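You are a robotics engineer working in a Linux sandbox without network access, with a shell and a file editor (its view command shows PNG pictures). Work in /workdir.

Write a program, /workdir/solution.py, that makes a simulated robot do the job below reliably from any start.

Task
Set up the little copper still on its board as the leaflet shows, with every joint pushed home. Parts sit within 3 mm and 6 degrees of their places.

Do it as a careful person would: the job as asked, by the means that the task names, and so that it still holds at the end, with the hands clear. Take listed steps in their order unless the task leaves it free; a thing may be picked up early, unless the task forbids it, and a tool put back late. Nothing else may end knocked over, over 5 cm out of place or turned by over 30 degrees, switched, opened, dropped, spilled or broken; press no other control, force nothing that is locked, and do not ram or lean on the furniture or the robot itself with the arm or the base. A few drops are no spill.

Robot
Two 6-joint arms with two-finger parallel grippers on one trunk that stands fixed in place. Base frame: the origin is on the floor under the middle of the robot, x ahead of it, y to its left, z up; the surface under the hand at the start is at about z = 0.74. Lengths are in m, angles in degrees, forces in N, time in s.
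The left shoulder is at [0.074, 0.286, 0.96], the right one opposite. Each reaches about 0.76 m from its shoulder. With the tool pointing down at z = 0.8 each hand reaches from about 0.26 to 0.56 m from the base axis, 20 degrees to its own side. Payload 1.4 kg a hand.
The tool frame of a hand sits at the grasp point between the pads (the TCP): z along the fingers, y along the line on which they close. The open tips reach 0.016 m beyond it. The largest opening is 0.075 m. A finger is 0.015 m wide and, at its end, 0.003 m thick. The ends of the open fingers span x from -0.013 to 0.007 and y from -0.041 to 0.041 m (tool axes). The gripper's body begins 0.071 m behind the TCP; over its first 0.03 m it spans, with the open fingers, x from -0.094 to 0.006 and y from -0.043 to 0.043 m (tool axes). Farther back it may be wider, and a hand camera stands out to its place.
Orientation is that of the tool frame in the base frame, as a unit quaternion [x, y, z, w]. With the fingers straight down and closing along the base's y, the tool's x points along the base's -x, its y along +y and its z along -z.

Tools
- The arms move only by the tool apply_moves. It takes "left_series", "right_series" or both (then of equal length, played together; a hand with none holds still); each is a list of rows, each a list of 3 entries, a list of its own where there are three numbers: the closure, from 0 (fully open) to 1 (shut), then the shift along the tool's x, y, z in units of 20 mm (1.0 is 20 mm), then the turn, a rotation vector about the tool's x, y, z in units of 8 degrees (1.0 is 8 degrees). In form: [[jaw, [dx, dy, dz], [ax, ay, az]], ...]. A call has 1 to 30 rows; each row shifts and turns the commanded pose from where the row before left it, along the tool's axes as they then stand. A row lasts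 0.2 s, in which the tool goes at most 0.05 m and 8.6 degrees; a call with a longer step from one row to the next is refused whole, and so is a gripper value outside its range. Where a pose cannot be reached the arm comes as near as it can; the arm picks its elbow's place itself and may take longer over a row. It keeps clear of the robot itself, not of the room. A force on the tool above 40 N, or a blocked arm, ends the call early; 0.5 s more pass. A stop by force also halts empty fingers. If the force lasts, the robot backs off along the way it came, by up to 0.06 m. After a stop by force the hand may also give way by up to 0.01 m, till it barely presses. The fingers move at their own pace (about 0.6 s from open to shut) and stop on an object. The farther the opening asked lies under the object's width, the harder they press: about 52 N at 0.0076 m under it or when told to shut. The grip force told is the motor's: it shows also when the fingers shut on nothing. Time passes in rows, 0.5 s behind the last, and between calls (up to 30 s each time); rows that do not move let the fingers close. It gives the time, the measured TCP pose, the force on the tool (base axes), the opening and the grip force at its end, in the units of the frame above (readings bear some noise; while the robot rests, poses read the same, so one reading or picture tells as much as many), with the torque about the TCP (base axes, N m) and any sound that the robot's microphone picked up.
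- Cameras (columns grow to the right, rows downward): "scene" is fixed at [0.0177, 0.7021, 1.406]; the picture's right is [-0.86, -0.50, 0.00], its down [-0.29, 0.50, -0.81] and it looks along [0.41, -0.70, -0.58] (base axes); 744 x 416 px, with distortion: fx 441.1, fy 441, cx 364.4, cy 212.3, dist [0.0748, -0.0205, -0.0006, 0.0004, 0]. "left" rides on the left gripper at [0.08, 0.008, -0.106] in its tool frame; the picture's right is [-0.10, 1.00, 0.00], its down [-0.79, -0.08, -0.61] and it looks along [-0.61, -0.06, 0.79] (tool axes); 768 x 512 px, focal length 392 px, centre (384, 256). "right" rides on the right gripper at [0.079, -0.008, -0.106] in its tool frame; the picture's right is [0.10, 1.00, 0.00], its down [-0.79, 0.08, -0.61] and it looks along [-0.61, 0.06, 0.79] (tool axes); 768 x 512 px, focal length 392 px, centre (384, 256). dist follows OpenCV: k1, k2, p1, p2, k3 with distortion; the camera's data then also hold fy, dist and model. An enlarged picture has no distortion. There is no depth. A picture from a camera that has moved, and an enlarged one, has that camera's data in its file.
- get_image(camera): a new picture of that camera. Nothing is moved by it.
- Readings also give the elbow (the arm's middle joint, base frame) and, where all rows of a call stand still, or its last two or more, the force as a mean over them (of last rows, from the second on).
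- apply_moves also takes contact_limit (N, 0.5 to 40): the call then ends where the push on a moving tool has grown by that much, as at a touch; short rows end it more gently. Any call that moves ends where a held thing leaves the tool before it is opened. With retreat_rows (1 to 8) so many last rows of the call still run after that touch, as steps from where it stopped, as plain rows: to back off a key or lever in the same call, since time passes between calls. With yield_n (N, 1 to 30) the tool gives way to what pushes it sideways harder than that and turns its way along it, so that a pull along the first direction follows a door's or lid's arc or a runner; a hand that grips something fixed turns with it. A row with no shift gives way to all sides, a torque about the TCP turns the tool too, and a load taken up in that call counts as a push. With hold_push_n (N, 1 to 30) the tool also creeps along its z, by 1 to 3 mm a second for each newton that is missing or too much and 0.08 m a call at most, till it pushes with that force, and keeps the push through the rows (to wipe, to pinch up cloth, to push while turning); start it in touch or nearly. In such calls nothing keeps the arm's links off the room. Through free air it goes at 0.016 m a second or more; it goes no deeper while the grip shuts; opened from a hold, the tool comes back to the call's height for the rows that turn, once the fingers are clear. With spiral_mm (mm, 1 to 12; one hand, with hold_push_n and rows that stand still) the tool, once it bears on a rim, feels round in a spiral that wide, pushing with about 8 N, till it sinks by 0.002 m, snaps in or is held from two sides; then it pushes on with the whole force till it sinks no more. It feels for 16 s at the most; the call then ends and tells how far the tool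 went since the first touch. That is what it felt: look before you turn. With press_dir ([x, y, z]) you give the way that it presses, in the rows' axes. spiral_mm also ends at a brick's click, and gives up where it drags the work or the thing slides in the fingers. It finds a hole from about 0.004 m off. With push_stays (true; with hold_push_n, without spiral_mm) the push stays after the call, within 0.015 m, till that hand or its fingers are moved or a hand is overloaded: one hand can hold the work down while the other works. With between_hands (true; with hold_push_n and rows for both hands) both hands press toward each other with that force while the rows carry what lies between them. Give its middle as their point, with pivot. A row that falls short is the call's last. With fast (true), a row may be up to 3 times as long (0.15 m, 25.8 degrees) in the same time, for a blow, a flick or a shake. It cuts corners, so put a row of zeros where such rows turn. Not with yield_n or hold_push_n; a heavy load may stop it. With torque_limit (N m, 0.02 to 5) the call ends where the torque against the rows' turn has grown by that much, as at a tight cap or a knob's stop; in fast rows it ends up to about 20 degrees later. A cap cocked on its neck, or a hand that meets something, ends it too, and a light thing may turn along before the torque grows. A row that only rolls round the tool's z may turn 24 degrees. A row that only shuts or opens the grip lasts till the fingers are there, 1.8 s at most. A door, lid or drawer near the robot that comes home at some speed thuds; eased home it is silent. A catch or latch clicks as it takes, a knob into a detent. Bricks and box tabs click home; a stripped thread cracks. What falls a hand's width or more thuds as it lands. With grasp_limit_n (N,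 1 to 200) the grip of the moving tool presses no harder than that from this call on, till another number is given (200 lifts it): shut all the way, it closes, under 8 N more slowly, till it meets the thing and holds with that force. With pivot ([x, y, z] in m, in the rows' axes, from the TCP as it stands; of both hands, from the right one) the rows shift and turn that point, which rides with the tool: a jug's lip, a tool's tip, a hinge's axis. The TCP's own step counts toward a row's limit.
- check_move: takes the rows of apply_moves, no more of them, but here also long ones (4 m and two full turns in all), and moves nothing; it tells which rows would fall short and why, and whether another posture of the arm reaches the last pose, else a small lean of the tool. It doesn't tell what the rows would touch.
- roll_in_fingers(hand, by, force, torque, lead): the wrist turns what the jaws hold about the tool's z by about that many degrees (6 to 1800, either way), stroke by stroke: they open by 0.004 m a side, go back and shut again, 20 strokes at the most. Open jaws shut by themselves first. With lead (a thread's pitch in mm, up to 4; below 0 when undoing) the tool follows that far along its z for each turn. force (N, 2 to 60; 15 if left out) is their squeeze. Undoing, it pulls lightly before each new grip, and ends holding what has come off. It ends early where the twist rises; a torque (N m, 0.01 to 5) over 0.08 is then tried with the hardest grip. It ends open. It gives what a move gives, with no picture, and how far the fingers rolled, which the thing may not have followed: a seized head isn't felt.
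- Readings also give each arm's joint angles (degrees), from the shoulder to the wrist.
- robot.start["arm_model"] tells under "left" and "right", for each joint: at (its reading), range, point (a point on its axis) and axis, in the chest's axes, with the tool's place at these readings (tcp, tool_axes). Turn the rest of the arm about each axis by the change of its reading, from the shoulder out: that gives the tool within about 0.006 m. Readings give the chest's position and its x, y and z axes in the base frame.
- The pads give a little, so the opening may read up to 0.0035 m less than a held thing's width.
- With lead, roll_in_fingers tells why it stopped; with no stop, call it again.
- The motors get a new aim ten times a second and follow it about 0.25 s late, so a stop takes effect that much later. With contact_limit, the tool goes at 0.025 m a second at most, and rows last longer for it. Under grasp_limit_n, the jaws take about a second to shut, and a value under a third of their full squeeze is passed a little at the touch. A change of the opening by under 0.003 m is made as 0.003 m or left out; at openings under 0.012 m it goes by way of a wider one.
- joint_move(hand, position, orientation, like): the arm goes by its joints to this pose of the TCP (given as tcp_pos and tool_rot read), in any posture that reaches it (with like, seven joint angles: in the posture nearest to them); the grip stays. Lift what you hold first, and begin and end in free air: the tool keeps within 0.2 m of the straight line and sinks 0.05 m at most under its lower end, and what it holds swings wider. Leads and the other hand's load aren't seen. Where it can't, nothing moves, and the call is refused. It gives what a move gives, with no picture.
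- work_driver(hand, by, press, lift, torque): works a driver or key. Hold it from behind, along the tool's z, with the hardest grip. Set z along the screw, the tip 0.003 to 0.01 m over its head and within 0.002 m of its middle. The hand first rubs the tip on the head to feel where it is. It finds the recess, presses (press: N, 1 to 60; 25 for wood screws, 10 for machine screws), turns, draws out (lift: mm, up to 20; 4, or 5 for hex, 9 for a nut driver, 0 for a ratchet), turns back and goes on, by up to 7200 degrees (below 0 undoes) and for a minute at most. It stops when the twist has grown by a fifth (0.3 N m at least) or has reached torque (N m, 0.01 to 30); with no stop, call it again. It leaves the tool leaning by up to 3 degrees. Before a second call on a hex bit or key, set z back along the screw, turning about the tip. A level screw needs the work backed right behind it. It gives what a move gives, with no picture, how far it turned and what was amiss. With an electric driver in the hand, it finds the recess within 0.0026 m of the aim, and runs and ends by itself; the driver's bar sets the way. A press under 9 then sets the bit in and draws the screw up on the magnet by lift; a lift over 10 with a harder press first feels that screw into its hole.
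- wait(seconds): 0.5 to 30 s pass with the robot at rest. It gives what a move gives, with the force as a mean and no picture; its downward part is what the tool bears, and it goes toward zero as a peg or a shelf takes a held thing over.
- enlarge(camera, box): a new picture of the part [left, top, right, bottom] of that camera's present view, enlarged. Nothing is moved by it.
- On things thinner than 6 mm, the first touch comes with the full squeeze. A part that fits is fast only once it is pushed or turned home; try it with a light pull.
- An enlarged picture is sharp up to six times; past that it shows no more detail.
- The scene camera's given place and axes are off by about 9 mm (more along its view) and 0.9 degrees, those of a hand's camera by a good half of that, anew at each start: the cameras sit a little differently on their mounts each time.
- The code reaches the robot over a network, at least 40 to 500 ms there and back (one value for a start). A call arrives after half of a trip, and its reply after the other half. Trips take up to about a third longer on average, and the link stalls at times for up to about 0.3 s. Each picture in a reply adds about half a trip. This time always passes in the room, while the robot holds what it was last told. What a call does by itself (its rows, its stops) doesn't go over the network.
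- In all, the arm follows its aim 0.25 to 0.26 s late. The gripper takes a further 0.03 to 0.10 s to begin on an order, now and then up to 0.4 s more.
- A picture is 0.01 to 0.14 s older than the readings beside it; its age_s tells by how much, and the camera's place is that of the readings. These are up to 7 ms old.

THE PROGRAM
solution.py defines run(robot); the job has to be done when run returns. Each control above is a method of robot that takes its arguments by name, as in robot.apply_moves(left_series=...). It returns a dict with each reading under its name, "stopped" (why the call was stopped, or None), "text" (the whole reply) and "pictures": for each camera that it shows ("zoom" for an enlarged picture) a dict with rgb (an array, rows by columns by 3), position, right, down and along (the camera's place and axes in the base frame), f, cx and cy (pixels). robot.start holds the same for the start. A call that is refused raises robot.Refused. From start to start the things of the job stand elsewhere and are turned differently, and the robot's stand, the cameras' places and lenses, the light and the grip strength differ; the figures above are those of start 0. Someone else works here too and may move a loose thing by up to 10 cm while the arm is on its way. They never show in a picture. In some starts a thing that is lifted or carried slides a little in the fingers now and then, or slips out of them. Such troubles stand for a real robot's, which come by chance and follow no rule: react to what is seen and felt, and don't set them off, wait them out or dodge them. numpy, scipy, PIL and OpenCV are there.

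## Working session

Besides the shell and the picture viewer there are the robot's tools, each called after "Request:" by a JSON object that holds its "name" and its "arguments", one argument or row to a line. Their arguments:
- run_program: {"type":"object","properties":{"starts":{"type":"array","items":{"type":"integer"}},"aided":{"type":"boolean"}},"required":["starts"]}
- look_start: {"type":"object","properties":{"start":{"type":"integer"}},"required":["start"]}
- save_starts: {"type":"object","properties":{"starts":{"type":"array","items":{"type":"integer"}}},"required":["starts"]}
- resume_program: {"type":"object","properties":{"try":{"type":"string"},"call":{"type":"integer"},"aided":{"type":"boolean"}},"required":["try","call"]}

Start 0 reads:
t: 0.0
left_tcp_pos: [0.2693, 0.0469, 0.9597]
left_tool_rot: [0.002, 1.0, -0.004, 0.0]
left_contact_force: [0.2, 0.4, 0.1]
left_moment: [0.0, 0.01, 0.0]
left_gripper_width: 0.0749
left_gripper_force: 0.0
left_joint angles: [44.9, 18.7, 0.0, 87.3, 73.7, 89.7, 44.7]
left_elbow: [0.1341, 0.226, 1.2099]
right_tcp_pos: [0.3038, -0.2518, 0.9596]
right_tool_rot: [0.0, 1.0, 0.002, 0.0]
right_contact_force: [0.2, -0.1, -0.1]
right_moment: [-0.02, 0.0, -0.02]
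right_gripper_width: 0.0749
right_gripper_force: 0.0
right_joint angles: [9.4, 4.5, 0.0, 104.6, 70.9, 89.8, 9.4]
right_elbow: [0.0999, -0.2931, 1.223]
chest position: [-0.0, 0.0001, 0.96]
chest axes: [[1.0, -0.0004, 0.0], [0.0004, 1.0, 0.0], [0.0, 0.0, 1.0]]
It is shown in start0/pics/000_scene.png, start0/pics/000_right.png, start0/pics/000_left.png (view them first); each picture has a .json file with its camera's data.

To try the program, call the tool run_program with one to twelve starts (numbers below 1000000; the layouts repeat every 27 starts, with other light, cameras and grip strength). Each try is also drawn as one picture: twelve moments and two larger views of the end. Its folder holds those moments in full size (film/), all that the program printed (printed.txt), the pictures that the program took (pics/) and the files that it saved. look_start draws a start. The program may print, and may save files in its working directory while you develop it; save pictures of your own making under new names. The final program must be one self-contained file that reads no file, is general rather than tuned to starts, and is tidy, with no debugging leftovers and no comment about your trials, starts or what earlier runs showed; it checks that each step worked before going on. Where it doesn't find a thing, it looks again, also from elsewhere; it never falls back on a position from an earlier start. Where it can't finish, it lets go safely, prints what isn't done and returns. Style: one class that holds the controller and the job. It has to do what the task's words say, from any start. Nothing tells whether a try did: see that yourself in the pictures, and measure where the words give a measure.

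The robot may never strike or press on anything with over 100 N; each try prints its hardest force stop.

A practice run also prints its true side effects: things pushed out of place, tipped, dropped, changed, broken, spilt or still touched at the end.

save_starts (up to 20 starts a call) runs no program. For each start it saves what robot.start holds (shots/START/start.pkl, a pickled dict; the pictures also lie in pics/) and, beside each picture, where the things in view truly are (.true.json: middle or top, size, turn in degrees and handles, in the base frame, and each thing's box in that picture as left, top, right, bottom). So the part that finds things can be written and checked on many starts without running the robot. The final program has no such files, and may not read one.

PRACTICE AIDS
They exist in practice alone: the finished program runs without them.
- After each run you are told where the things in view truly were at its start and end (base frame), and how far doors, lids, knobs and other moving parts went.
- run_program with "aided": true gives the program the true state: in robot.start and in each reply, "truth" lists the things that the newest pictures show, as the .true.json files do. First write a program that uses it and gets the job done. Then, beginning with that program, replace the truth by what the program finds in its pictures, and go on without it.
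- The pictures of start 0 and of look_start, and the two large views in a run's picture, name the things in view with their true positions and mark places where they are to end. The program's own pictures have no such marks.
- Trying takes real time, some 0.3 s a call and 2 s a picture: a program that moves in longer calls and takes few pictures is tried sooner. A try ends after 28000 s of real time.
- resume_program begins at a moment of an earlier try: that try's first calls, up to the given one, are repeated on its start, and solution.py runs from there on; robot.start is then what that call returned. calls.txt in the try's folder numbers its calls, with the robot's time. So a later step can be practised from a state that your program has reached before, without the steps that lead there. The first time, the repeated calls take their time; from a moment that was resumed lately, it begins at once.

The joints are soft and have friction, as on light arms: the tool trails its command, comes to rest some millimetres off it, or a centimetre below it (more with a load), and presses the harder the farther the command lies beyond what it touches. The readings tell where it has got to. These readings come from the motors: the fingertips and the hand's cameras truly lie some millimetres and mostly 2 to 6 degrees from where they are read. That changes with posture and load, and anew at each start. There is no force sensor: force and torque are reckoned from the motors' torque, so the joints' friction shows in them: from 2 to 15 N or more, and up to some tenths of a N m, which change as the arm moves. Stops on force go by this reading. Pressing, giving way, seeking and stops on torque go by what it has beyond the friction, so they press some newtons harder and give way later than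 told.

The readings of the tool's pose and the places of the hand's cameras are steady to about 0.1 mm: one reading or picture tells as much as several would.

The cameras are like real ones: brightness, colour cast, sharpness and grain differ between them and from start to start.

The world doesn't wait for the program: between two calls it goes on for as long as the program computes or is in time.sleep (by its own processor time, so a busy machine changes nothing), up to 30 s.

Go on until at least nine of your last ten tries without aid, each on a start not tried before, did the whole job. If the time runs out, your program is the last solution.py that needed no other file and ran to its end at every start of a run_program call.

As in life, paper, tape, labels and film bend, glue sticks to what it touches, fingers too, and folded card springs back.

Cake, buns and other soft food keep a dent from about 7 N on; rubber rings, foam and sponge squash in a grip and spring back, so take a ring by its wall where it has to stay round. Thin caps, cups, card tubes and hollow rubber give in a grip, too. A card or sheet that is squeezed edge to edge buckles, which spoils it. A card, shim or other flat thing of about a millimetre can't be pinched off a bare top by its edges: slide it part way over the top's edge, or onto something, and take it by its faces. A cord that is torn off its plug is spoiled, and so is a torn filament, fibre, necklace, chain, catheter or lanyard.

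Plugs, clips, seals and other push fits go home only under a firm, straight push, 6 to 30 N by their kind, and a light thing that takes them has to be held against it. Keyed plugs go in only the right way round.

```bash
cd /workdir; ls -laR . | head -50; cat start0/pics/*.json; nproc; free -g; python3 -c "import sys, numpy, scipy, cv2; print(sys.version, numpy.__version__, scipy.__version__, cv2.__version__)"
```

```text
.:
total 16
drwxr-xr-x  4 agent agent 4096 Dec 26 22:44 .
drwxr-xr-x 22 root  root  4096 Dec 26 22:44 ..
drwxr-xr-x  2 agent agent 4096 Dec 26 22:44 pics
drwxr-xr-x  3 agent agent 4096 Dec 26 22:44 start0

./pics:
total 8
drwxr-xr-x 2 agent agent 4096 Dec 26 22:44 .
drwxr-xr-x 4 agent agent 4096 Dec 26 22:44 ..

./start0:
total 12
drwxr-xr-x 3 agent agent 4096 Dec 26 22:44 .
drwxr-xr-x 4 agent agent 4096 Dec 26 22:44 ..
drwxr-xr-x 2 agent agent 4096 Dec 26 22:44 pics

./start0/pics:
total 1388
drwxr-xr-x 2 agent agent   4096 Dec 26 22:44 .
drwxr-xr-x 3 agent agent   4096 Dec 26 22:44 ..
-rw-r--r-- 1 agent agent    199 Jan  1  1970 000_left.json
-rw-r--r-- 1 agent agent 507527 Jan  1  1970 000_left.png
-rw-r--r-- 1 agent agent    197 Jan  1  1970 000_right.json
-rw-r--r-- 1 agent agent 430051 Jan  1  1970 000_right.png
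-rw-r--r-- 1 agent agent    277 Jan  1  1970 000_scene.json
-rw-r--r-- 1 agent agent 462255 Jan  1  1970 000_scene.png
{"position": [0.1901, 0.0559, 1.0657], "right": [0.1003, 0.9949, -0.0083], "down": [0.7871, -0.0742, 0.6124], "along": [0.6086, -0.0679, -0.7906], "f": 391.5, "cx": 384.0, "cy": 256.0, "age_s": 0.07}{"position": [0.2241, -0.2595, 1.066], "right": [-0.0986, 0.9951, 0.0022], "down": [0.7873, 0.0765, 0.6117], "along": [0.6086, 0.062, -0.7911], "f": 391.5, "cx": 384.0, "cy": 256.0, "age_s": 0.086}{"position": [0.0177, 0.7021, 1.406], "right": [-0.8647, -0.5023, 0.0], "down": [-0.2917, 0.5022, -0.8141], "along": [0.4089, -0.7039, -0.5808], "f": 441.1, "cx": 364.4, "cy": 212.3, "fy": 441.0, "dist": [0.0748, -0.0205, -0.0006, 0.0004, 0], "model": "radial", "age_s": 0.085}2
               total        used        free      shared  buff/cache   available
Mem:               3           0           3           0           0           3
Swap:              0           0           0
3.13.15 (main, Aug  5 2026, 12:25:43) [GCC 15.3.0] 2.3.5 1.16.1 4.12.0
```

View /workdir/start0/pics/000_scene.png

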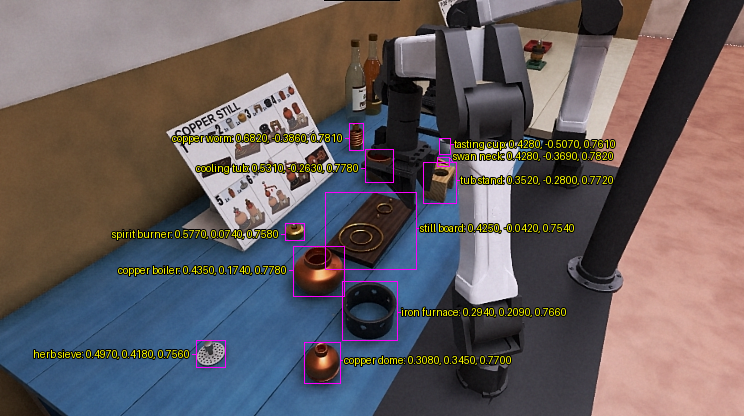

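View /workdir/start0/pics/000_right.png

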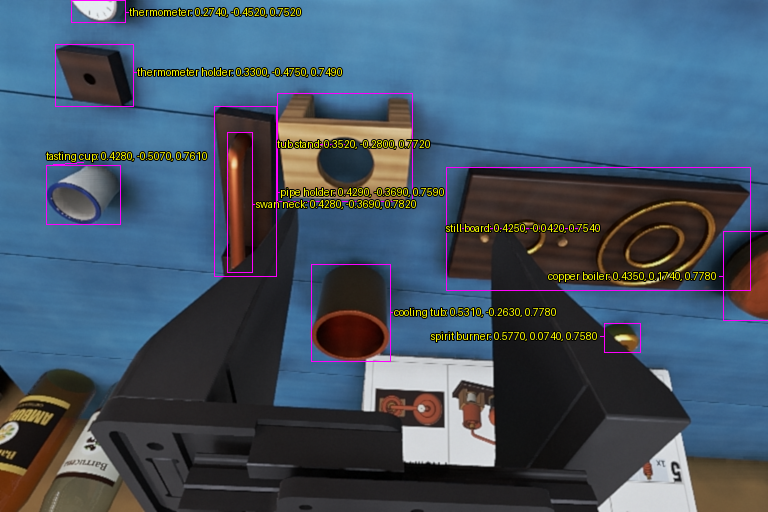

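View /workdir/start0/pics/000_left.png

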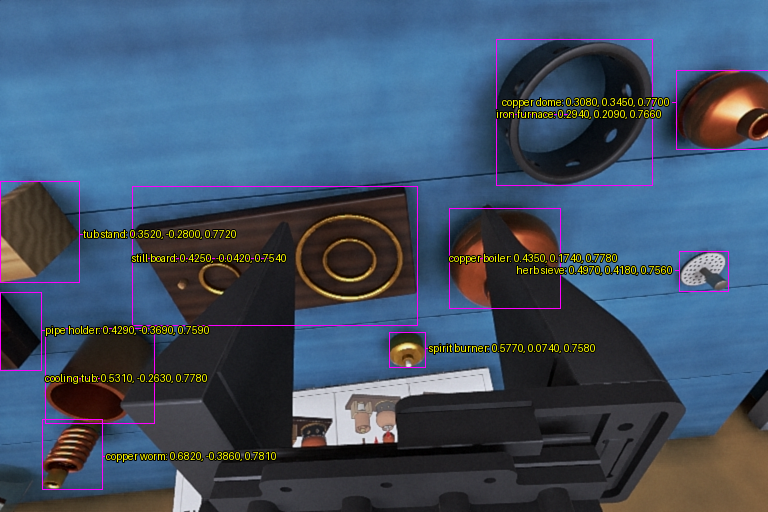

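Request:
{"name": "save_starts", "arguments": {
  "starts": [0,1,2,3,4,5,6,7,8,9,10,11,12,13,14,15,16,17,18,19]
}}

```text
shots/0: start.pkl, pics/000_scene.true.json, pics/000_right.true.json, pics/000_left.true.json
shots/1: start.pkl, pics/000_scene.true.json, pics/000_right.true.json, pics/000_left.true.json
shots/2: start.pkl, pics/000_scene.true.json, pics/000_right.true.json, pics/000_left.true.json
shots/3: start.pkl, pics/000_scene.true.json, pics/000_right.true.json, pics/000_left.true.json
shots/4: start.pkl, pics/000_scene.true.json, pics/000_right.true.json, pics/000_left.true.json
shots/5: start.pkl, pics/000_scene.true.json, pics/000_right.true.json, pics/000_left.true.json
shots/6: start.pkl, pics/000_scene.true.json, pics/000_right.true.json, pics/000_left.true.json
shots/7: start.pkl, pics/000_scene.true.json, pics/000_right.true.json, pics/000_left.true.json
shots/8: start.pkl, pics/000_scene.true.json, pics/000_right.true.json, pics/000_left.true.json
shots/9: start.pkl, pics/000_scene.true.json, pics/000_right.true.json, pics/000_left.true.json
shots/10: start.pkl, pics/000_scene.true.json, pics/000_right.true.json, pics/000_left.true.json
shots/11: start.pkl, pics/000_scene.true.json, pics/000_right.true.json, pics/000_left.true.json
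shots/12: start.pkl, pics/000_scene.true.json, pics/000_right.true.json, pics/000_left.true.json
shots/13: start.pkl, pics/000_scene.true.json, pics/000_right.true.json, pics/000_left.true.json
shots/14: start.pkl, pics/000_scene.true.json, pics/000_right.true.json, pics/000_left.true.json
shots/15: start.pkl, pics/000_scene.true.json, pics/000_right.true.json, pics/000_left.true.json
shots/16: start.pkl, pics/000_scene.true.json, pics/000_right.true.json, pics/000_left.true.json
shots/17: start.pkl, pics/000_scene.true.json, pics/000_right.true.json, pics/000_left.true.json
shots/18: start.pkl, pics/000_scene.true.json, pics/000_right.true.json, pics/000_left.true.json
shots/19: start.pkl, pics/000_scene.true.json, pics/000_right.true.json, pics/000_left.true.json
```

Request:
{"name": "look_start", "arguments": {
  "start": 1
}}

```text
t: 0.0
left_tcp_pos: [0.3052, 0.3802, 0.9576]
left_tool_rot: [-0.001, 1.0, 0.004, -0.002]
left_contact_force: [0.3, 0.6, -0.5]
left_moment: [0.03, 0.01, 0.03]
left_gripper_width: 0.0749
left_gripper_force: 0.1
left_joint angles: [-15.3, 6.3, 0.0, 103.0, 70.7, 90.5, -15.2]
left_elbow: [0.1078, 0.3132, 1.2218]
right_tcp_pos: [0.3517, -0.3617, 0.9604]
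right_tool_rot: [-0.001, 1.0, 0.001, 0.002]
right_contact_force: [0.0, 0.8, -0.2]
right_moment: [-0.04, 0.0, -0.04]
right_gripper_width: 0.0749
right_gripper_force: 0.0
right_joint angles: [-10.5, 15.1, 0.0, 91.8, 72.9, 89.8, -10.6]
right_elbow: [0.1471, -0.316, 1.2149]
chest position: [-0.0, 0.0, 0.9599]
chest axes: [[1.0, -0.0004, 0.0], [0.0004, 1.0, 0.0], [0.0, 0.0, 1.0]]
pictures: runs/002_start1/pics/000_scene.png, runs/002_start1/pics/000_right.png, runs/002_start1/pics/000_left.png
```

```bash
cd /workdir; ls shots/0 shots/0/pics; cat shots/0/pics/000_scene.true.json; echo; cat shots/0/pics/000_right.true.json; python3 -c "
import pickle
d=pickle.load(open('shots/0/start.pkl','rb'))
for k,v in d.items():
    if k!='pictures': print(k,':',v)
for k,v in d['pictures'].items(): print(k,{a:(b if a!='rgb' else b.shape) for a,b in v.items()})
"
```

```text
shots/0:
pics
start.pkl

shots/0/pics:
000_left.json
000_left.png
000_left.true.json
000_right.json
000_right.png
000_right.true.json
000_scene.json
000_scene.png
000_scene.true.json
{"time_s": 0.0, "things": [{"name": "still board", "centre": [0.425, -0.042, 0.754], "size": [0.256, 0.124, 0.028], "yaw": -87.0, "tilt": 0, "foot_top_z": [0.74, 0.768], "box": [325, 192, 416, 269]}, {"name": "spirit burner", "centre": [0.577, 0.074, 0.758], "size": [0.044, 0.044, 0.035], "yaw": -38.0, "tilt": 0, "foot_top_z": [0.74, 0.775], "box": [285, 223, 304, 240]}, {"name": "iron furnace", "centre": [0.294, 0.209, 0.766], "size": [0.102, 0.102, 0.052], "yaw": -163.0, "tilt": 0, "foot_top_z": [0.74, 0.792], "box": [342, 281, 397, 340]}, {"name": "copper boiler", "centre": [0.435, 0.174, 0.778], "size": [0.11, 0.11, 0.076], "yaw": -177.0, "tilt": 0, "foot_top_z": [0.74, 0.816], "box": [293, 246, 344, 296]}, {"name": "herb sieve", "centre":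 [0.497, 0.418, 0.756], "size": [0.048, 0.048, 0.032], "yaw": -96.0, "tilt": 0, "foot_top_z": [0.74, 0.772], "box": [196, 340, 225, 367]}, {"name": "copper dome", "centre": [0.308, 0.345, 0.77], "size": [0.062, 0.062, 0.061], "yaw": 59.0, "tilt": 0, "foot_top_z": [0.74, 0.801], "box": [304, 342, 340, 383]}, {"name": "tasting cup", "centre": [0.428, -0.507, 0.761], "size": [0.04, 0.04, 0.042], "yaw": 16.0, "tilt": 0, "foot_top_z": [0.74, 0.782], "box": [439, 138, 450, 154]}, {"name": "tub stand", "centre": [0.352, -0.28, 0.772], "size": [0.092, 0.058, 0.064], "yaw": 95.0, "tilt": 0, "foot_top_z": [0.74, 0.804], "box": [423, 162, 456, 203]}, {"name": "cooling tub", "centre": [0.531, -0.263, 0.778], "size": [0.078, 0.078, 0.077], "yaw": 37.0, "tilt": 0, "foot_top_z": [0.74, 0.817], "box": [365, 149, 393, 182]}, {"name": "copper worm", "centre": [0.682, -0.386, 0.781], "size": [0.045, 0.043, 0.082], "yaw": -95.0, "tilt": 0, "foot_top_z": [0.74, 0.822], "box": [349, 123, 363, 150]}, {"name": "swan neck", "centre": [0.428, -0.369, 0.782], "size": [0.145, 0.014, 0.073], "yaw": 178.0, "tilt": 0, "foot_top_z": [0.746, 0.819], "box": [437, 157, 449, 166]}, {"name": "thermometer", "centre": [0.274, -0.452, 0.752], "size": [0.03, 0.03, 0.024], "yaw": 17.0, "tilt": 0, "foot_top_z": [0.74, 0.764]}, {"name": "pipe holder", "centre": [0.429, -0.369, 0.759], "size": [0.168, 0.044, 0.039], "yaw": 178.0, "tilt": 0, "foot_top_z": [0.74, 0.779]}, {"name": "thermometer holder", "centre": [0.33, -0.475, 0.749], "size": [0.036, 0.036, 0.018], "yaw": -90.0, "tilt": 0, "foot_top_z": [0.74, 0.758]}]}
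{"time_s": 0.0, "things": [{"name": "still board", "centre": [0.425, -0.042, 0.754], "size": [0.256, 0.124, 0.028], "yaw": -87.0, "tilt": 0, "foot_top_z": [0.74, 0.768], "box": [446, 167, 750, 290]}, {"name": "spirit burner", "centre": [0.577, 0.074, 0.758], "size": [0.044, 0.044, 0.035], "yaw": -38.0, "tilt": 0, "foot_top_z": [0.74, 0.775], "box": [604, 323, 640, 352]}, {"name": "iron furnace", "centre": [0.294, 0.209, 0.766], "size": [0.102, 0.102, 0.052], "yaw": -163.0, "tilt": 0, "foot_top_z": [0.74, 0.792]}, {"name": "copper boiler", "centre": [0.435, 0.174, 0.778], "size": [0.11, 0.11, 0.076], "yaw": -177.0, "tilt": 0, "foot_top_z": [0.74, 0.816], "box": [723, 231, 768, 320]}, {"name": "herb sieve", "centre": [0.497, 0.418, 0.756], "size": [0.048, 0.048, 0.032], "yaw": -96.0, "tilt": 0, "foot_top_z": [0.74, 0.772]}, {"name": "copper dome", "centre": [0.308, 0.345, 0.77], "size": [0.062, 0.062, 0.061], "yaw": 59.0, "tilt": 0, "foot_top_z": [0.74, 0.801]}, {"name": "tasting cup", "centre": [0.428, -0.507, 0.761], "size": [0.04, 0.04, 0.042], "yaw": 16.0, "tilt": 0, "foot_top_z": [0.74, 0.782], "box": [46, 165, 120, 224]}, {"name": "tub stand", "centre": [0.352, -0.28, 0.772], "size": [0.092, 0.058, 0.064], "yaw": 95.0, "tilt": 0, "foot_top_z": [0.74, 0.804], "box": [277, 93, 412, 201]}, {"name": "cooling tub", "centre": [0.531, -0.263, 0.778], "size": [0.078, 0.078, 0.077], "yaw": 37.0, "tilt": 0, "foot_top_z": [0.74, 0.817], "box": [311, 264, 390, 361]}, {"name": "copper worm", "centre": [0.682, -0.386, 0.781], "size": [0.045, 0.043, 0.082], "yaw": -95.0, "tilt": 0, "foot_top_z": [0.74, 0.822]}, {"name": "swan neck", "centre": [0.428, -0.369, 0.782], "size": [0.145, 0.014, 0.073], "yaw": 178.0, "tilt": 0, "foot_top_z": [0.746, 0.819], "box": [227, 132, 252, 272]}, {"name":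 "thermometer", "centre": [0.274, -0.452, 0.752], "size": [0.03, 0.03, 0.024], "yaw": 17.0, "tilt": 0, "foot_top_z": [0.74, 0.764], "box": [71, 0, 125, 22]}, {"name": "pipe holder", "centre": [0.429, -0.369, 0.759], "size": [0.168, 0.044, 0.039], "yaw": 178.0, "tilt": 0, "foot_top_z": [0.74, 0.779], "box": [214, 106, 276, 276]}, {"name": "thermometer holder", "centre": [0.33, -0.475, 0.749], "size": [0.036, 0.036, 0.018], "yaw": -90.0, "tilt": 0, "foot_top_z": [0.74, 0.758], "box": [55, 44, 133, 106]}]}stopped : None
text : t: 0.0
left_tcp_pos: [0.2693, 0.0469, 0.9597]
left_tool_rot: [0.002, 1.0, -0.004, 0.0]
left_contact_force: [0.2, 0.4, 0.1]
left_moment: [0.0, 0.01, 0.0]
left_gripper_width: 0.0749
left_gripper_force: 0.0
left_joint angles: [44.9, 18.7, 0.0, 87.3, 73.7, 89.7, 44.7]
left_elbow: [0.1341, 0.226, 1.2099]
right_tcp_pos: [0.3038, -0.2518, 0.9596]
right_tool_rot: [0.0, 1.0, 0.002, 0.0]
right_contact_force: [0.2, -0.1, -0.1]
right_moment: [-0.02, 0.0, -0.02]
right_gripper_width: 0.0749
right_gripper_force: 0.0
right_joint angles: [9.4, 4.5, 0.0, 104.6, 70.9, 89.8, 9.4]
right_elbow: [0.0999, -0.2931, 1.223]
chest position: [-0.0, 0.0001, 0.96]
chest axes: [[1.0, -0.0004, 0.0], [0.0004, 1.0, 0.0], [0.0, 0.0, 1.0]]
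t : 0.0
left_tcp_pos : [0.2693, 0.0469, 0.9597]
left_tool_rot : [0.002, 1.0, -0.004, 0.0]
left_contact_force : [0.2, 0.4, 0.1]
left_moment : [0.0, 0.01, 0.0]
left_gripper_width : 0.0749
left_gripper_force : 0.0
left_joint angles : [44.9, 18.7, 0.0, 87.3, 73.7, 89.7, 44.7]
left_elbow : [0.1341, 0.226, 1.2099]
right_tcp_pos : [0.3038, -0.2518, 0.9596]
right_tool_rot : [0.0, 1.0, 0.002, 0.0]
right_contact_force : [0.2, -0.1, -0.1]
right_moment : [-0.02, 0.0, -0.02]
right_gripper_width : 0.0749
right_gripper_force : 0.0
right_joint angles : [9.4, 4.5, 0.0, 104.6, 70.9, 89.8, 9.4]
right_elbow : [0.0999, -0.2931, 1.223]
chest position : [-0.0, 0.0001, 0.96]
chest axes : [[1.0, -0.0004, 0.0], [0.0004, 1.0, 0.0], [0.0, 0.0, 1.0]]
arm_model : {'left': {'at': [44.87, 18.71, 0.0, 87.32, 73.7, 89.69, 44.71], 'range': [[-148.0, 173.0], [-88.0, 118.0], [0.0, 0.0], [2.0, 175.0], [-88.0, 88.0], [2.0, 178.0], [-118.0, 118.0]], 'point': [[0.06, 0.3, -0.0409], [0.0742, 0.2859, 0.0], [0.0742, 0.2859, 0.0], [0.1342, 0.2261, 0.25], [0.3128, 0.0483, 0.24], [0.341, 0.0202, 0.1662], [0.313, 0.0478, 0.1307]], 'axis': [[0.0, 0.0, -1.0], [0.7055, 0.7087, 0.0], [0.0, 0.0, 0.0], [0.7055, 0.7087, 0.0], [0.7055, 0.7087, 0.0], [0.7087, -0.7055, 0.0046], [0.0006, 0.007, 1.0]], 'slides': [False, False, False, False, False, False, False], 'tcp': [0.269, 0.047, -0.0002], 'tool_axes': [[-1.0, 0.0028, 0.0006], [0.0028, 1.0, -0.007], [-0.0006, -0.007, -1.0]]}, 'right': {'at': [9.41, 4.51, 0.0, 104.56, 70.94, 89.8, 9.36], 'range': [[-148.0, 173.0], [-88.0, 118.0], [0.0, 0.0], [2.0, 175.0], [-88.0, 88.0], [2.0, 178.0], [-118.0, 118.0]], 'point': [[0.06, -0.3, -0.0409], [0.0797, -0.2967, 0.0], [0.0797, -0.2967, 0.0], [0.1002, -0.2933, 0.2632], [0.348, -0.2522, 0.2399], [0.3869, -0.2458, 0.1658], [0.3479, -0.2521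, 0.1306]], 'axis': [[0.0, 0.0, 1.0], [-0.1636, 0.9865, 0.0], [0.0, 0.0, 0.0], [-0.1636, 0.9865, 0.0], [-0.1636, 0.9865, 0.0], [-0.9865, -0.1636, 0.0001], [-0.0007, 0.0035, -1.0]], 'slides': [False, False, False, False, False, False, False], 'tcp': [0.3039, -0.2517, -0.0004], 'tool_axes': [[-1.0, -0.0009, 0.0007], [-0.0009, 1.0, 0.0035], [-0.0007, 0.0035, -1.0]]}}
scene {'position': array([0.0177, 0.7021, 1.406 ]), 'right': array([-0.8647, -0.5023,  0.    ]), 'down': array([-0.2917,  0.5022, -0.8141]), 'along': array([ 0.4089, -0.7039, -0.5808]), 'f': 441.1, 'cx': 364.4, 'cy': 212.3, 'fy': 441.0, 'dist': array([ 0.0748, -0.0205, -0.0006,  0.0004,  0.    ]), 'model': 'radial', 'age_s': 0.085, 'rgb': (416, 744, 3)}
right {'position': array([ 0.2241, -0.2595,  1.066 ]), 'right': array([-0.0986,  0.9951,  0.0022]), 'down': array([0.7873, 0.0765, 0.6117]), 'along': array([ 0.6086,  0.062 , -0.7911]), 'f': 391.5, 'cx': 384.0, 'cy': 256.0, 'age_s': 0.086, 'rgb': (512, 768, 3)}
left {'position': array([0.1901, 0.0559, 1.0657]), 'right': array([ 0.1003,  0.9949, -0.0083]), 'down': array([ 0.7871, -0.0742,  0.6124]), 'along': array([ 0.6086, -0.0679, -0.7906]), 'f': 391.5, 'cx': 384.0, 'cy': 256.0, 'age_s': 0.07, 'rgb': (512, 768, 3)}
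```

View /workdir/runs/002_start1/pics/000_scene.png

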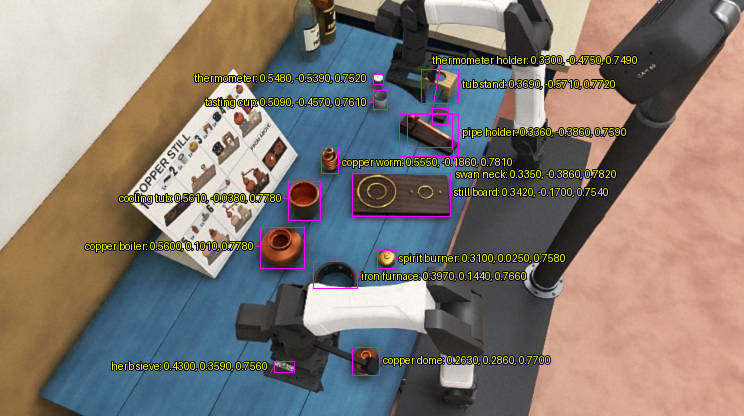

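```bash
cd /workdir; cat > solution.py <<'EOF'
def run(robot):
    r = robot.enlarge(camera="scene", box=[160, 65, 340, 255])
    print(r["text"])
    r = robot.enlarge(camera="scene", box=[165, 70, 330, 170])
    r = robot.enlarge(camera="scene", box=[190, 140, 340, 255])
    r = robot.enlarge(camera="scene", box=[280, 180, 430, 300])
    r = robot.enlarge(camera="scene", box=[330, 110, 470, 210])
    r = robot.enlarge(camera="scene", box=[180, 270, 410, 400])
EOF
python3 - <<'EOF'
import json,glob
for s in range(20):
    d={}
    for c in ['scene','left','right']:
        for t in json.load(open(f'shots/{s}/pics/000_{c}.true.json'))['things']:
            d[t['name']]=t
    cam=json.load(open(f'shots/{s}/pics/000_scene.json'))
    print(s,cam['position'],cam['f'])
    for n,t in d.items(): print('   ',n,t['centre'],t['size'],t['yaw'],t['tilt'])
    if s>=3: break
EOF
```

```text
0 [0.0177, 0.7021, 1.406] 441.1
    still board [0.425, -0.042, 0.754] [0.256, 0.124, 0.028] -87.0 0
    spirit burner [0.577, 0.074, 0.758] [0.044, 0.044, 0.035] -38.0 0
    iron furnace [0.294, 0.209, 0.766] [0.102, 0.102, 0.052] -163.0 0
    copper boiler [0.435, 0.174, 0.778] [0.11, 0.11, 0.076] -177.0 0
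    herb sieve [0.497, 0.418, 0.756] [0.048, 0.048, 0.032] -96.0 0
    copper dome [0.308, 0.345, 0.77] [0.062, 0.062, 0.061] 59.0 0
    tasting cup [0.428, -0.507, 0.761] [0.04, 0.04, 0.042] 16.0 0
    tub stand [0.352, -0.28, 0.772] [0.092, 0.058, 0.064] 95.0 0
    cooling tub [0.531, -0.263, 0.778] [0.078, 0.078, 0.077] 37.0 0
    copper worm [0.682, -0.386, 0.781] [0.045, 0.043, 0.082] -95.0 0
    swan neck [0.428, -0.369, 0.782] [0.145, 0.014, 0.073] 178.0 0
    thermometer [0.274, -0.452, 0.752] [0.03, 0.03, 0.024] 17.0 0
    pipe holder [0.429, -0.369, 0.759] [0.168, 0.044, 0.039] 178.0 0
    thermometer holder [0.33, -0.475, 0.749] [0.036, 0.036, 0.018] -90.0 0
1 [0.1294, 0.6406, 1.976] 557.1
    still board [0.342, -0.17, 0.754] [0.256, 0.124, 0.028] -160.0 0
    spirit burner [0.31, 0.025, 0.758] [0.044, 0.044, 0.035] -140.0 0
    iron furnace [0.397, 0.144, 0.766] [0.102, 0.102, 0.052] 142.0 0
    copper boiler [0.56, 0.101, 0.778] [0.11, 0.11, 0.076] 169.0 0
    herb sieve [0.43, 0.359, 0.756] [0.048, 0.048, 0.032] -110.0 0
    copper dome [0.263, 0.286, 0.77] [0.062, 0.062, 0.061] 156.0 0
    tasting cup [0.509, -0.457, 0.761] [0.04, 0.04, 0.042] -114.0 0
    tub stand [0.369, -0.571, 0.772] [0.092, 0.058, 0.064] -7.0 0
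    cooling tub [0.561, -0.038, 0.778] [0.078, 0.078, 0.077] 158.0 0
    copper worm [0.555, -0.186, 0.781] [0.045, 0.043, 0.082] 70.0 0
    swan neck [0.335, -0.386, 0.782] [0.145, 0.014, 0.073] 169.0 0
    thermometer [0.548, -0.539, 0.752] [0.03, 0.03, 0.024] -169.0 0
    pipe holder [0.336, -0.386, 0.759] [0.168, 0.044, 0.039] 169.0 0
    thermometer holder [0.33, -0.475, 0.749] [0.036, 0.036, 0.018] -90.0 0
2 [-0.2861, 1.1515, 2.1159] 557.1
    still board [0.429, -0.044, 0.754] [0.256, 0.124, 0.028] 26.0 0
    spirit burner [0.192, 0.384, 0.758] [0.044, 0.044, 0.035] 124.0 0
    iron furnace [0.251, 0.216, 0.766] [0.102, 0.102, 0.052] 37.0 0
    copper boiler [0.418, 0.151, 0.778] [0.11, 0.11, 0.076] -85.0 0
    herb sieve [0.413, 0.439, 0.756] [0.048, 0.048, 0.032] -144.0 0
    copper dome [0.434, 0.329, 0.77] [0.062, 0.062, 0.061] 86.0 0
    tasting cup [0.341, -0.503, 0.761] [0.04, 0.04, 0.042] -117.0 0
    tub stand [0.312, -0.233, 0.772] [0.092, 0.058, 0.064] -157.0 0
    cooling tub [0.533, -0.266, 0.778] [0.078, 0.078, 0.077] -39.0 0
    copper worm [0.201, -0.502, 0.781] [0.045, 0.043, 0.082] 132.0 0
    swan neck [0.5, -0.411, 0.782] [0.145, 0.014, 0.073] 146.0 0
    thermometer [0.206, -0.407, 0.752] [0.03, 0.03, 0.024] -35.0 0
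    thermometer holder [0.28, -0.475, 0.749] [0.036, 0.036, 0.018] -90.0 0
    pipe holder [0.501, -0.412, 0.759] [0.168, 0.044, 0.039] 146.0 0
3 [0.0585, -1.447, 1.8485] 557.1
    still board [0.456, -0.073, 0.754] [0.256, 0.124, 0.028] -95.0 0
    spirit burner [0.293, 0.051, 0.758] [0.044, 0.044, 0.035] -105.0 0
    iron furnace [0.392, 0.176, 0.766] [0.102, 0.102, 0.052] -16.0 0
    copper boiler [0.542, 0.174, 0.778] [0.11, 0.11, 0.076] -112.0 0
    herb sieve [0.318, 0.371, 0.756] [0.048, 0.048, 0.032] -45.0 0
    copper dome [0.586, 0.025, 0.77] [0.062, 0.062, 0.061] -74.0 0
    tasting cup [0.332, -0.234, 0.761] [0.04, 0.04, 0.042] -103.0 0
    tub stand [0.48, -0.261, 0.772] [0.092, 0.058, 0.064] 12.0 0
    cooling tub [0.591, -0.116, 0.778] [0.078, 0.078, 0.077] -93.0 0
    copper worm [0.667, -0.473, 0.781] [0.045, 0.043, 0.082] -22.0 0
    swan neck [0.436, -0.396, 0.782] [0.145, 0.014, 0.073] -172.0 0
    thermometer [0.338, -0.316, 0.752] [0.03, 0.03, 0.024] 32.0 0
    pipe holder [0.436, -0.396, 0.759] [0.168, 0.044, 0.039] -172.0 0
    thermometer holder [0.38, -0.475, 0.749] [0.036, 0.036, 0.018] -90.0 0
```

Request:
{"name": "run_program", "arguments": {
  "starts": [0],
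  "aided": true
}}

```text
start 0: the program ran to its end; ended at 1 s after 6 calls; force stops 0; side effects: none; picture: runs/003_start0/film.png
truly, at the start (base frame, m): still board middle [0.425, -0.042, 0.754], turned -87.0 degrees; spirit burner middle [0.577, 0.074, 0.758], turned -38.0 degrees; iron furnace middle [0.294, 0.209, 0.766], turned -163.0 degrees; copper boiler middle [0.435, 0.174, 0.778], turned -177.0 degrees; herb sieve middle [0.497, 0.418, 0.756], turned -96.0 degrees; copper dome middle [0.308, 0.345, 0.77], turned 59.0 degrees; tasting cup middle [0.428, -0.507, 0.761], turned 16.0 degrees; tub stand middle [0.352, -0.28, 0.772], turned 95.0 degrees; cooling tub middle [0.531, -0.263, 0.778], turned 37.0 degrees; copper worm middle [0.682, -0.386, 0.781], turned -95.0 degrees; swan neck middle [0.428, -0.369, 0.782], turned 178.0 degrees; thermometer middle [0.274, -0.452, 0.752], turned 17.0 degrees; pipe holder middle [0.429, -0.369, 0.759], turned 178.0 degrees; thermometer holder middle [0.33, -0.475, 0.749], turned -90.0 degrees
truly, at the end (base frame, m): still board middle [0.425, -0.042, 0.754], turned -87.0 degrees; spirit burner middle [0.577, 0.074, 0.758], turned -38.0 degrees; iron furnace middle [0.294, 0.209, 0.766], turned -163.0 degrees; copper boiler middle [0.435, 0.174, 0.778], turned -177.0 degrees; herb sieve middle [0.497, 0.418, 0.756], turned -96.0 degrees; copper dome middle [0.308, 0.345, 0.77], turned 59.0 degrees; tasting cup middle [0.428, -0.507, 0.761], turned 16.0 degrees; tub stand middle [0.352, -0.28, 0.772], turned 95.0 degrees; cooling tub middle [0.531, -0.263, 0.778], turned 37.0 degrees; copper worm middle [0.682, -0.386, 0.781], turned -95.0 degrees; swan neck middle [0.428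, -0.369, 0.782], turned 178.0 degrees; thermometer middle [0.274, -0.452, 0.752], turned 17.0 degrees; pipe holder middle [0.429, -0.369, 0.759], turned 178.0 degrees; thermometer holder middle [0.33, -0.475, 0.749], turned -90.0 degrees
2.21 times; it has an f, cx and cy of its own
```

```bash
cd /workdir; ls -R runs/003_start0; cat runs/003_start0/printed.txt runs/003_start0/calls.txt; cat runs/003_start0/pics/001*.json
```

```text
runs/003_start0:
calls.txt
film
film.png
pics
printed.txt
solution.py

runs/003_start0/film:
00_0s.png
01_0s.png
02_0s.png
03_0s.png
04_0s.png
05_0s.png
06_1s.png
07_1s.png
08_1s.png
09_1s.png
10_1s.png
11_1s.png

runs/003_start0/pics:
000_left.json
000_left.png
000_right.json
000_right.png
000_scene.json
000_scene.png
001_zoom.json
001_zoom.png
002_zoom.json
002_zoom.png
003_zoom.json
003_zoom.png
004_zoom.json
004_zoom.png
005_zoom.json
005_zoom.png
006_zoom.json
006_zoom.png
2.21 times; it has an f, cx and cy of its own
1 0.1 s enlarge
2 0.2 s enlarge
3 0.3 s enlarge
4 0.4 s enlarge
5 0.4 s enlarge
6 0.5 s enlarge
{"position": [0.0177, 0.7021, 1.406], "right": [-0.8647, -0.5023, 0.0], "down": [-0.2917, 0.5022, -0.8141], "along": [0.4089, -0.7039, -0.5808], "f": 974.5, "cx": 621.2, "cy": 322.6, "age_s": 0.075}
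```

View /workdir/runs/003_start0/film.png

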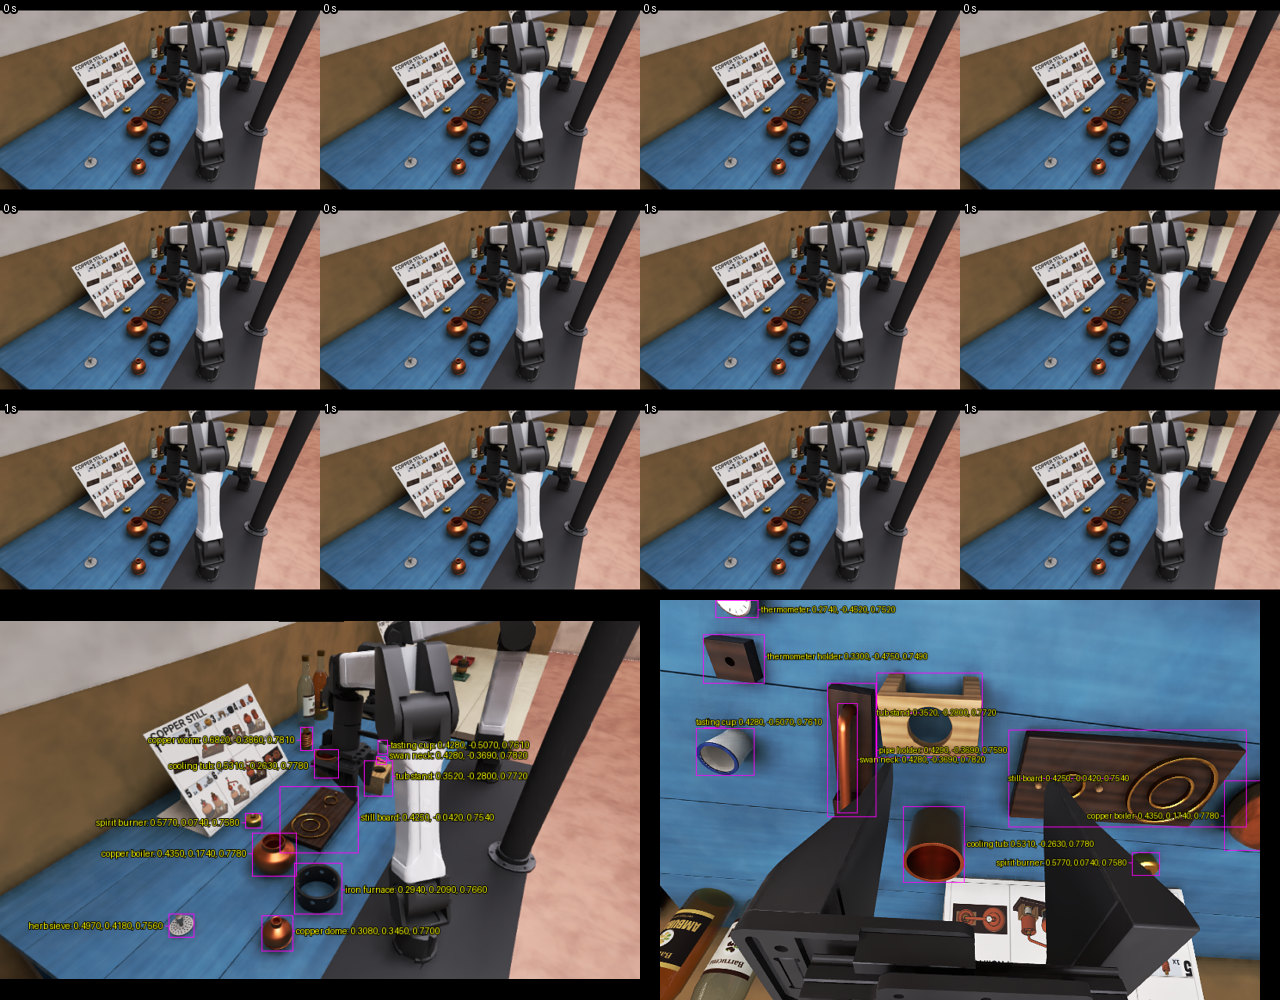

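View /workdir/runs/003_start0/pics/001_zoom.png

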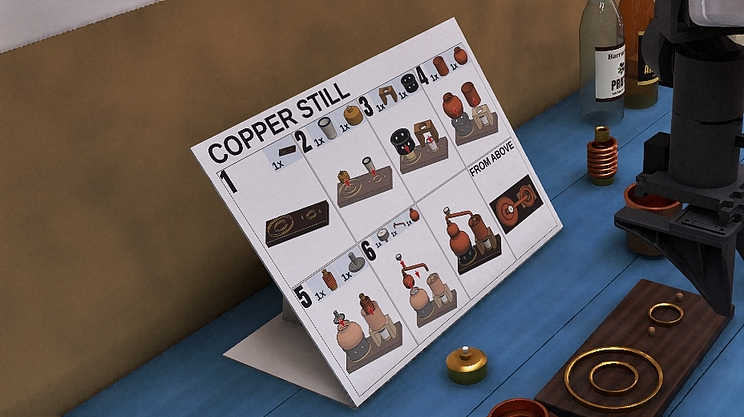

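View /workdir/runs/003_start0/pics/004_zoom.png

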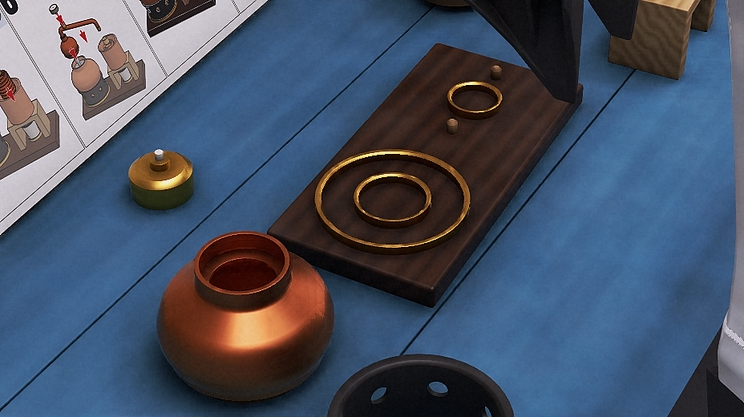

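```bash
cd /workdir; cat > solution.py <<'EOF'
import numpy as np
from scipy.spatial.transform import Rotation as Rot
def run(robot):
    for box in ([165,115,289,184],[215,80,339,149],[200,170,324,239],[235,135,359,204]):
        r = robot.enlarge(camera="scene", box=box)
        print(r["text"])
    # camera looking at the leaflet
    R = Rot.from_quat([0,1,0,0])
    R = Rot.from_euler('y',-45,degrees=True)*R
    r = robot.joint_move(hand="left", position=[0.50,0.04,1.0], orientation=list(R.as_quat()))
    print(r["text"])
    r = robot.get_image(camera="left")
    print(r["text"])
    r = robot.apply_moves(left_series=[[1,[0,0,0],[0,0,0]]])
    print(r["text"], r.keys(), r["pictures"].keys())
    R = Rot.from_euler('y',-65,degrees=True)*Rot.from_quat([0,1,0,0])
    r = robot.joint_move(hand="left", position=[0.55,0.04,1.05], orientation=list(R.as_quat()))
    r = robot.get_image(camera="left")
    r = robot.get_image(camera="scene")
EOF
```

```text
(no output)
```

Request:
{"name": "run_program", "arguments": {
  "starts": [0],
  "aided": true
}}

```text
start 0: the program ran to its end; ended at 4 s after 10 calls; force stops 0; side effects: none; picture: runs/004_start0/film.png
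truly, at the start (base frame, m): still board middle [0.425, -0.042, 0.754], turned -87.0 degrees; spirit burner middle [0.577, 0.074, 0.758], turned -38.0 degrees; iron furnace middle [0.294, 0.209, 0.766], turned -163.0 degrees; copper boiler middle [0.435, 0.174, 0.778], turned -177.0 degrees; herb sieve middle [0.497, 0.418, 0.756], turned -96.0 degrees; copper dome middle [0.308, 0.345, 0.77], turned 59.0 degrees; tasting cup middle [0.428, -0.507, 0.761], turned 16.0 degrees; tub stand middle [0.352, -0.28, 0.772], turned 95.0 degrees; cooling tub middle [0.531, -0.263, 0.778], turned 37.0 degrees; copper worm middle [0.682, -0.386, 0.781], turned -95.0 degrees; swan neck middle [0.428, -0.369, 0.782], turned 178.0 degrees; thermometer middle [0.274, -0.452, 0.752], turned 17.0 degrees; pipe holder middle [0.429, -0.369, 0.759], turned 178.0 degrees; thermometer holder middle [0.33, -0.475, 0.749], turned -90.0 degrees
truly, at the end (base frame, m): still board middle [0.425, -0.042, 0.754], turned -87.0 degrees; spirit burner middle [0.577, 0.074, 0.758], turned -38.0 degrees; iron furnace middle [0.294, 0.209, 0.766], turned -163.0 degrees; copper boiler middle [0.435, 0.174, 0.778], turned -177.0 degrees; herb sieve middle [0.497, 0.418, 0.756], turned -96.0 degrees; copper dome middle [0.308, 0.345, 0.77], turned 59.0 degrees; tasting cup middle [0.428, -0.507, 0.761], turned 16.0 degrees; tub stand middle [0.352, -0.28, 0.772], turned 95.0 degrees; cooling tub middle [0.531, -0.263, 0.778], turned 37.0 degrees; copper worm middle [0.682, -0.386, 0.781], turned -95.0 degrees; swan neck middle [0.428, -0.369, 0.782], turned 178.0 degrees; thermometer middle [0.274, -0.452, 0.752], turned 17.0 degrees; pipe holder middle [0.429, -0.369, 0.759], turned 178.0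 degrees; leaflet middle [0.742, -0.023, 0.873], turned -88.0 degrees; thermometer holder middle [0.33, -0.475, 0.749], turned -90.0 degrees
6.05 times; it has an f, cx and cy of its own
6.06 times; it has an f, cx and cy of its own
6.05 times; it has an f, cx and cy of its own
6.04 times; it has an f, cx and cy of its own
t: 1.4
left_tcp_pos: [0.5, 0.04, 1.0006]
left_tool_rot: [-0.003, 0.924, -0.001, 0.383]
left_contact_force: [-3.3, 3.0, -2.3]
left_moment: [-0.05, 0.0, 0.02]
left_gripper_width: 0.0749
left_gripper_force: 0.1
left_joint angles: [36.3, 27.1, 0.0, 73.9, 40.2, 114.7, 27.8]
left_elbow: [0.1731, 0.217, 1.1949]
right_tcp_pos: [0.304, -0.2519, 0.9596]
right_tool_rot: [0.0, 1.0, 0.002, 0.0]
right_contact_force: [-1.5, 0.9, 0.0]
right_moment: [0.01, -0.05, -0.04]
right_gripper_width: 0.0749
right_gripper_force: 0.0
right_joint angles: [9.4, 4.5, 0.0, 104.6, 70.9, 89.8, 9.4]
right_elbow: [0.0999, -0.2931, 1.223]
chest position: [-0.0, 0.0001, 0.96]
chest axes: [[1.0, 0.0, 0.0], [0.0, 1.0, 0.0], [0.0, 0.0, 1.0]]
taken
t: 2.6
left_tcp_pos: [0.4998, 0.0402, 0.9997]
left_tool_rot: [0.0, 0.924, 0.0, 0.382]
left_contact_force: [-1.4, 0.1, -1.2]
left_mean force: [0.0, 0.31, 0.02]
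left_moment: [-0.01, -0.04, -0.01]
left_gripper_width: 0.0
left_gripper_force: 40.0
left_joint angles: [36.3, 27.2, 0.0, 74.1, 40.0, 114.7, 27.5]
left_elbow: [0.1731, 0.217, 1.1949]
right_tcp_pos: [0.3039, -0.2518, 0.9596]
right_tool_rot: [0.0, 1.0, 0.002, 0.0]
right_contact_force: [0.5, 0.6, 1.1]
right_mean force: [0.5, 0.0, -0.05]
right_moment: [0.0, 0.02, -0.04]
right_gripper_width: 0.0749
right_gripper_force: 0.2
right_joint angles: [9.4, 4.5, 0.0, 104.6, 70.9, 89.8, 9.4]
right_elbow: [0.0999, -0.2931, 1.223]
left joints allow a turn about the tool's z of: [150.0, -90.0]
chest position: [-0.0, 0.0001, 0.96]
chest axes: [[1.0, 0.0, 0.0], [0.0, 1.0, 0.0], [0.0, 0.0, 1.0]] dict_keys(['stopped', 'text', 't', 'left_tcp_pos', 'left_tool_rot', 'left_contact_force', 'left_mean force', 'left_moment', 'left_gripper_width', 'left_gripper_force', 'left_joint angles', 'left_elbow', 'right_tcp_pos', 'right_tool_rot', 'right_contact_force', 'right_mean force', 'right_moment', 'right_gripper_width', 'right_gripper_force', 'right_joint angles', 'right_elbow', "left joints allow a turn about the tool's z of", 'chest position', 'chest axes', 'truth', 'pictures']) dict_keys([])
```

```bash
cd /workdir; ls runs/004_start0/pics; python3 - <<'EOF'
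from PIL import Image
ims=[Image.open(f'runs/004_start0/pics/00{i}_zoom.png') for i in range(1,5)]
W=Image.new('RGB',(1488,832))
for i,im in enumerate(ims): W.paste(im,((i%2)*744,(i//2)*416))
W.save('pics/leaf.png')
EOF
```

```text
000_left.json
000_left.png
000_right.json
000_right.png
000_scene.json
000_scene.png
001_zoom.json
001_zoom.png
002_zoom.json
002_zoom.png
003_zoom.json
003_zoom.png
004_zoom.json
004_zoom.png
006_left.json
006_left.png
009_left.json
009_left.png
010_scene.json
010_scene.png
```

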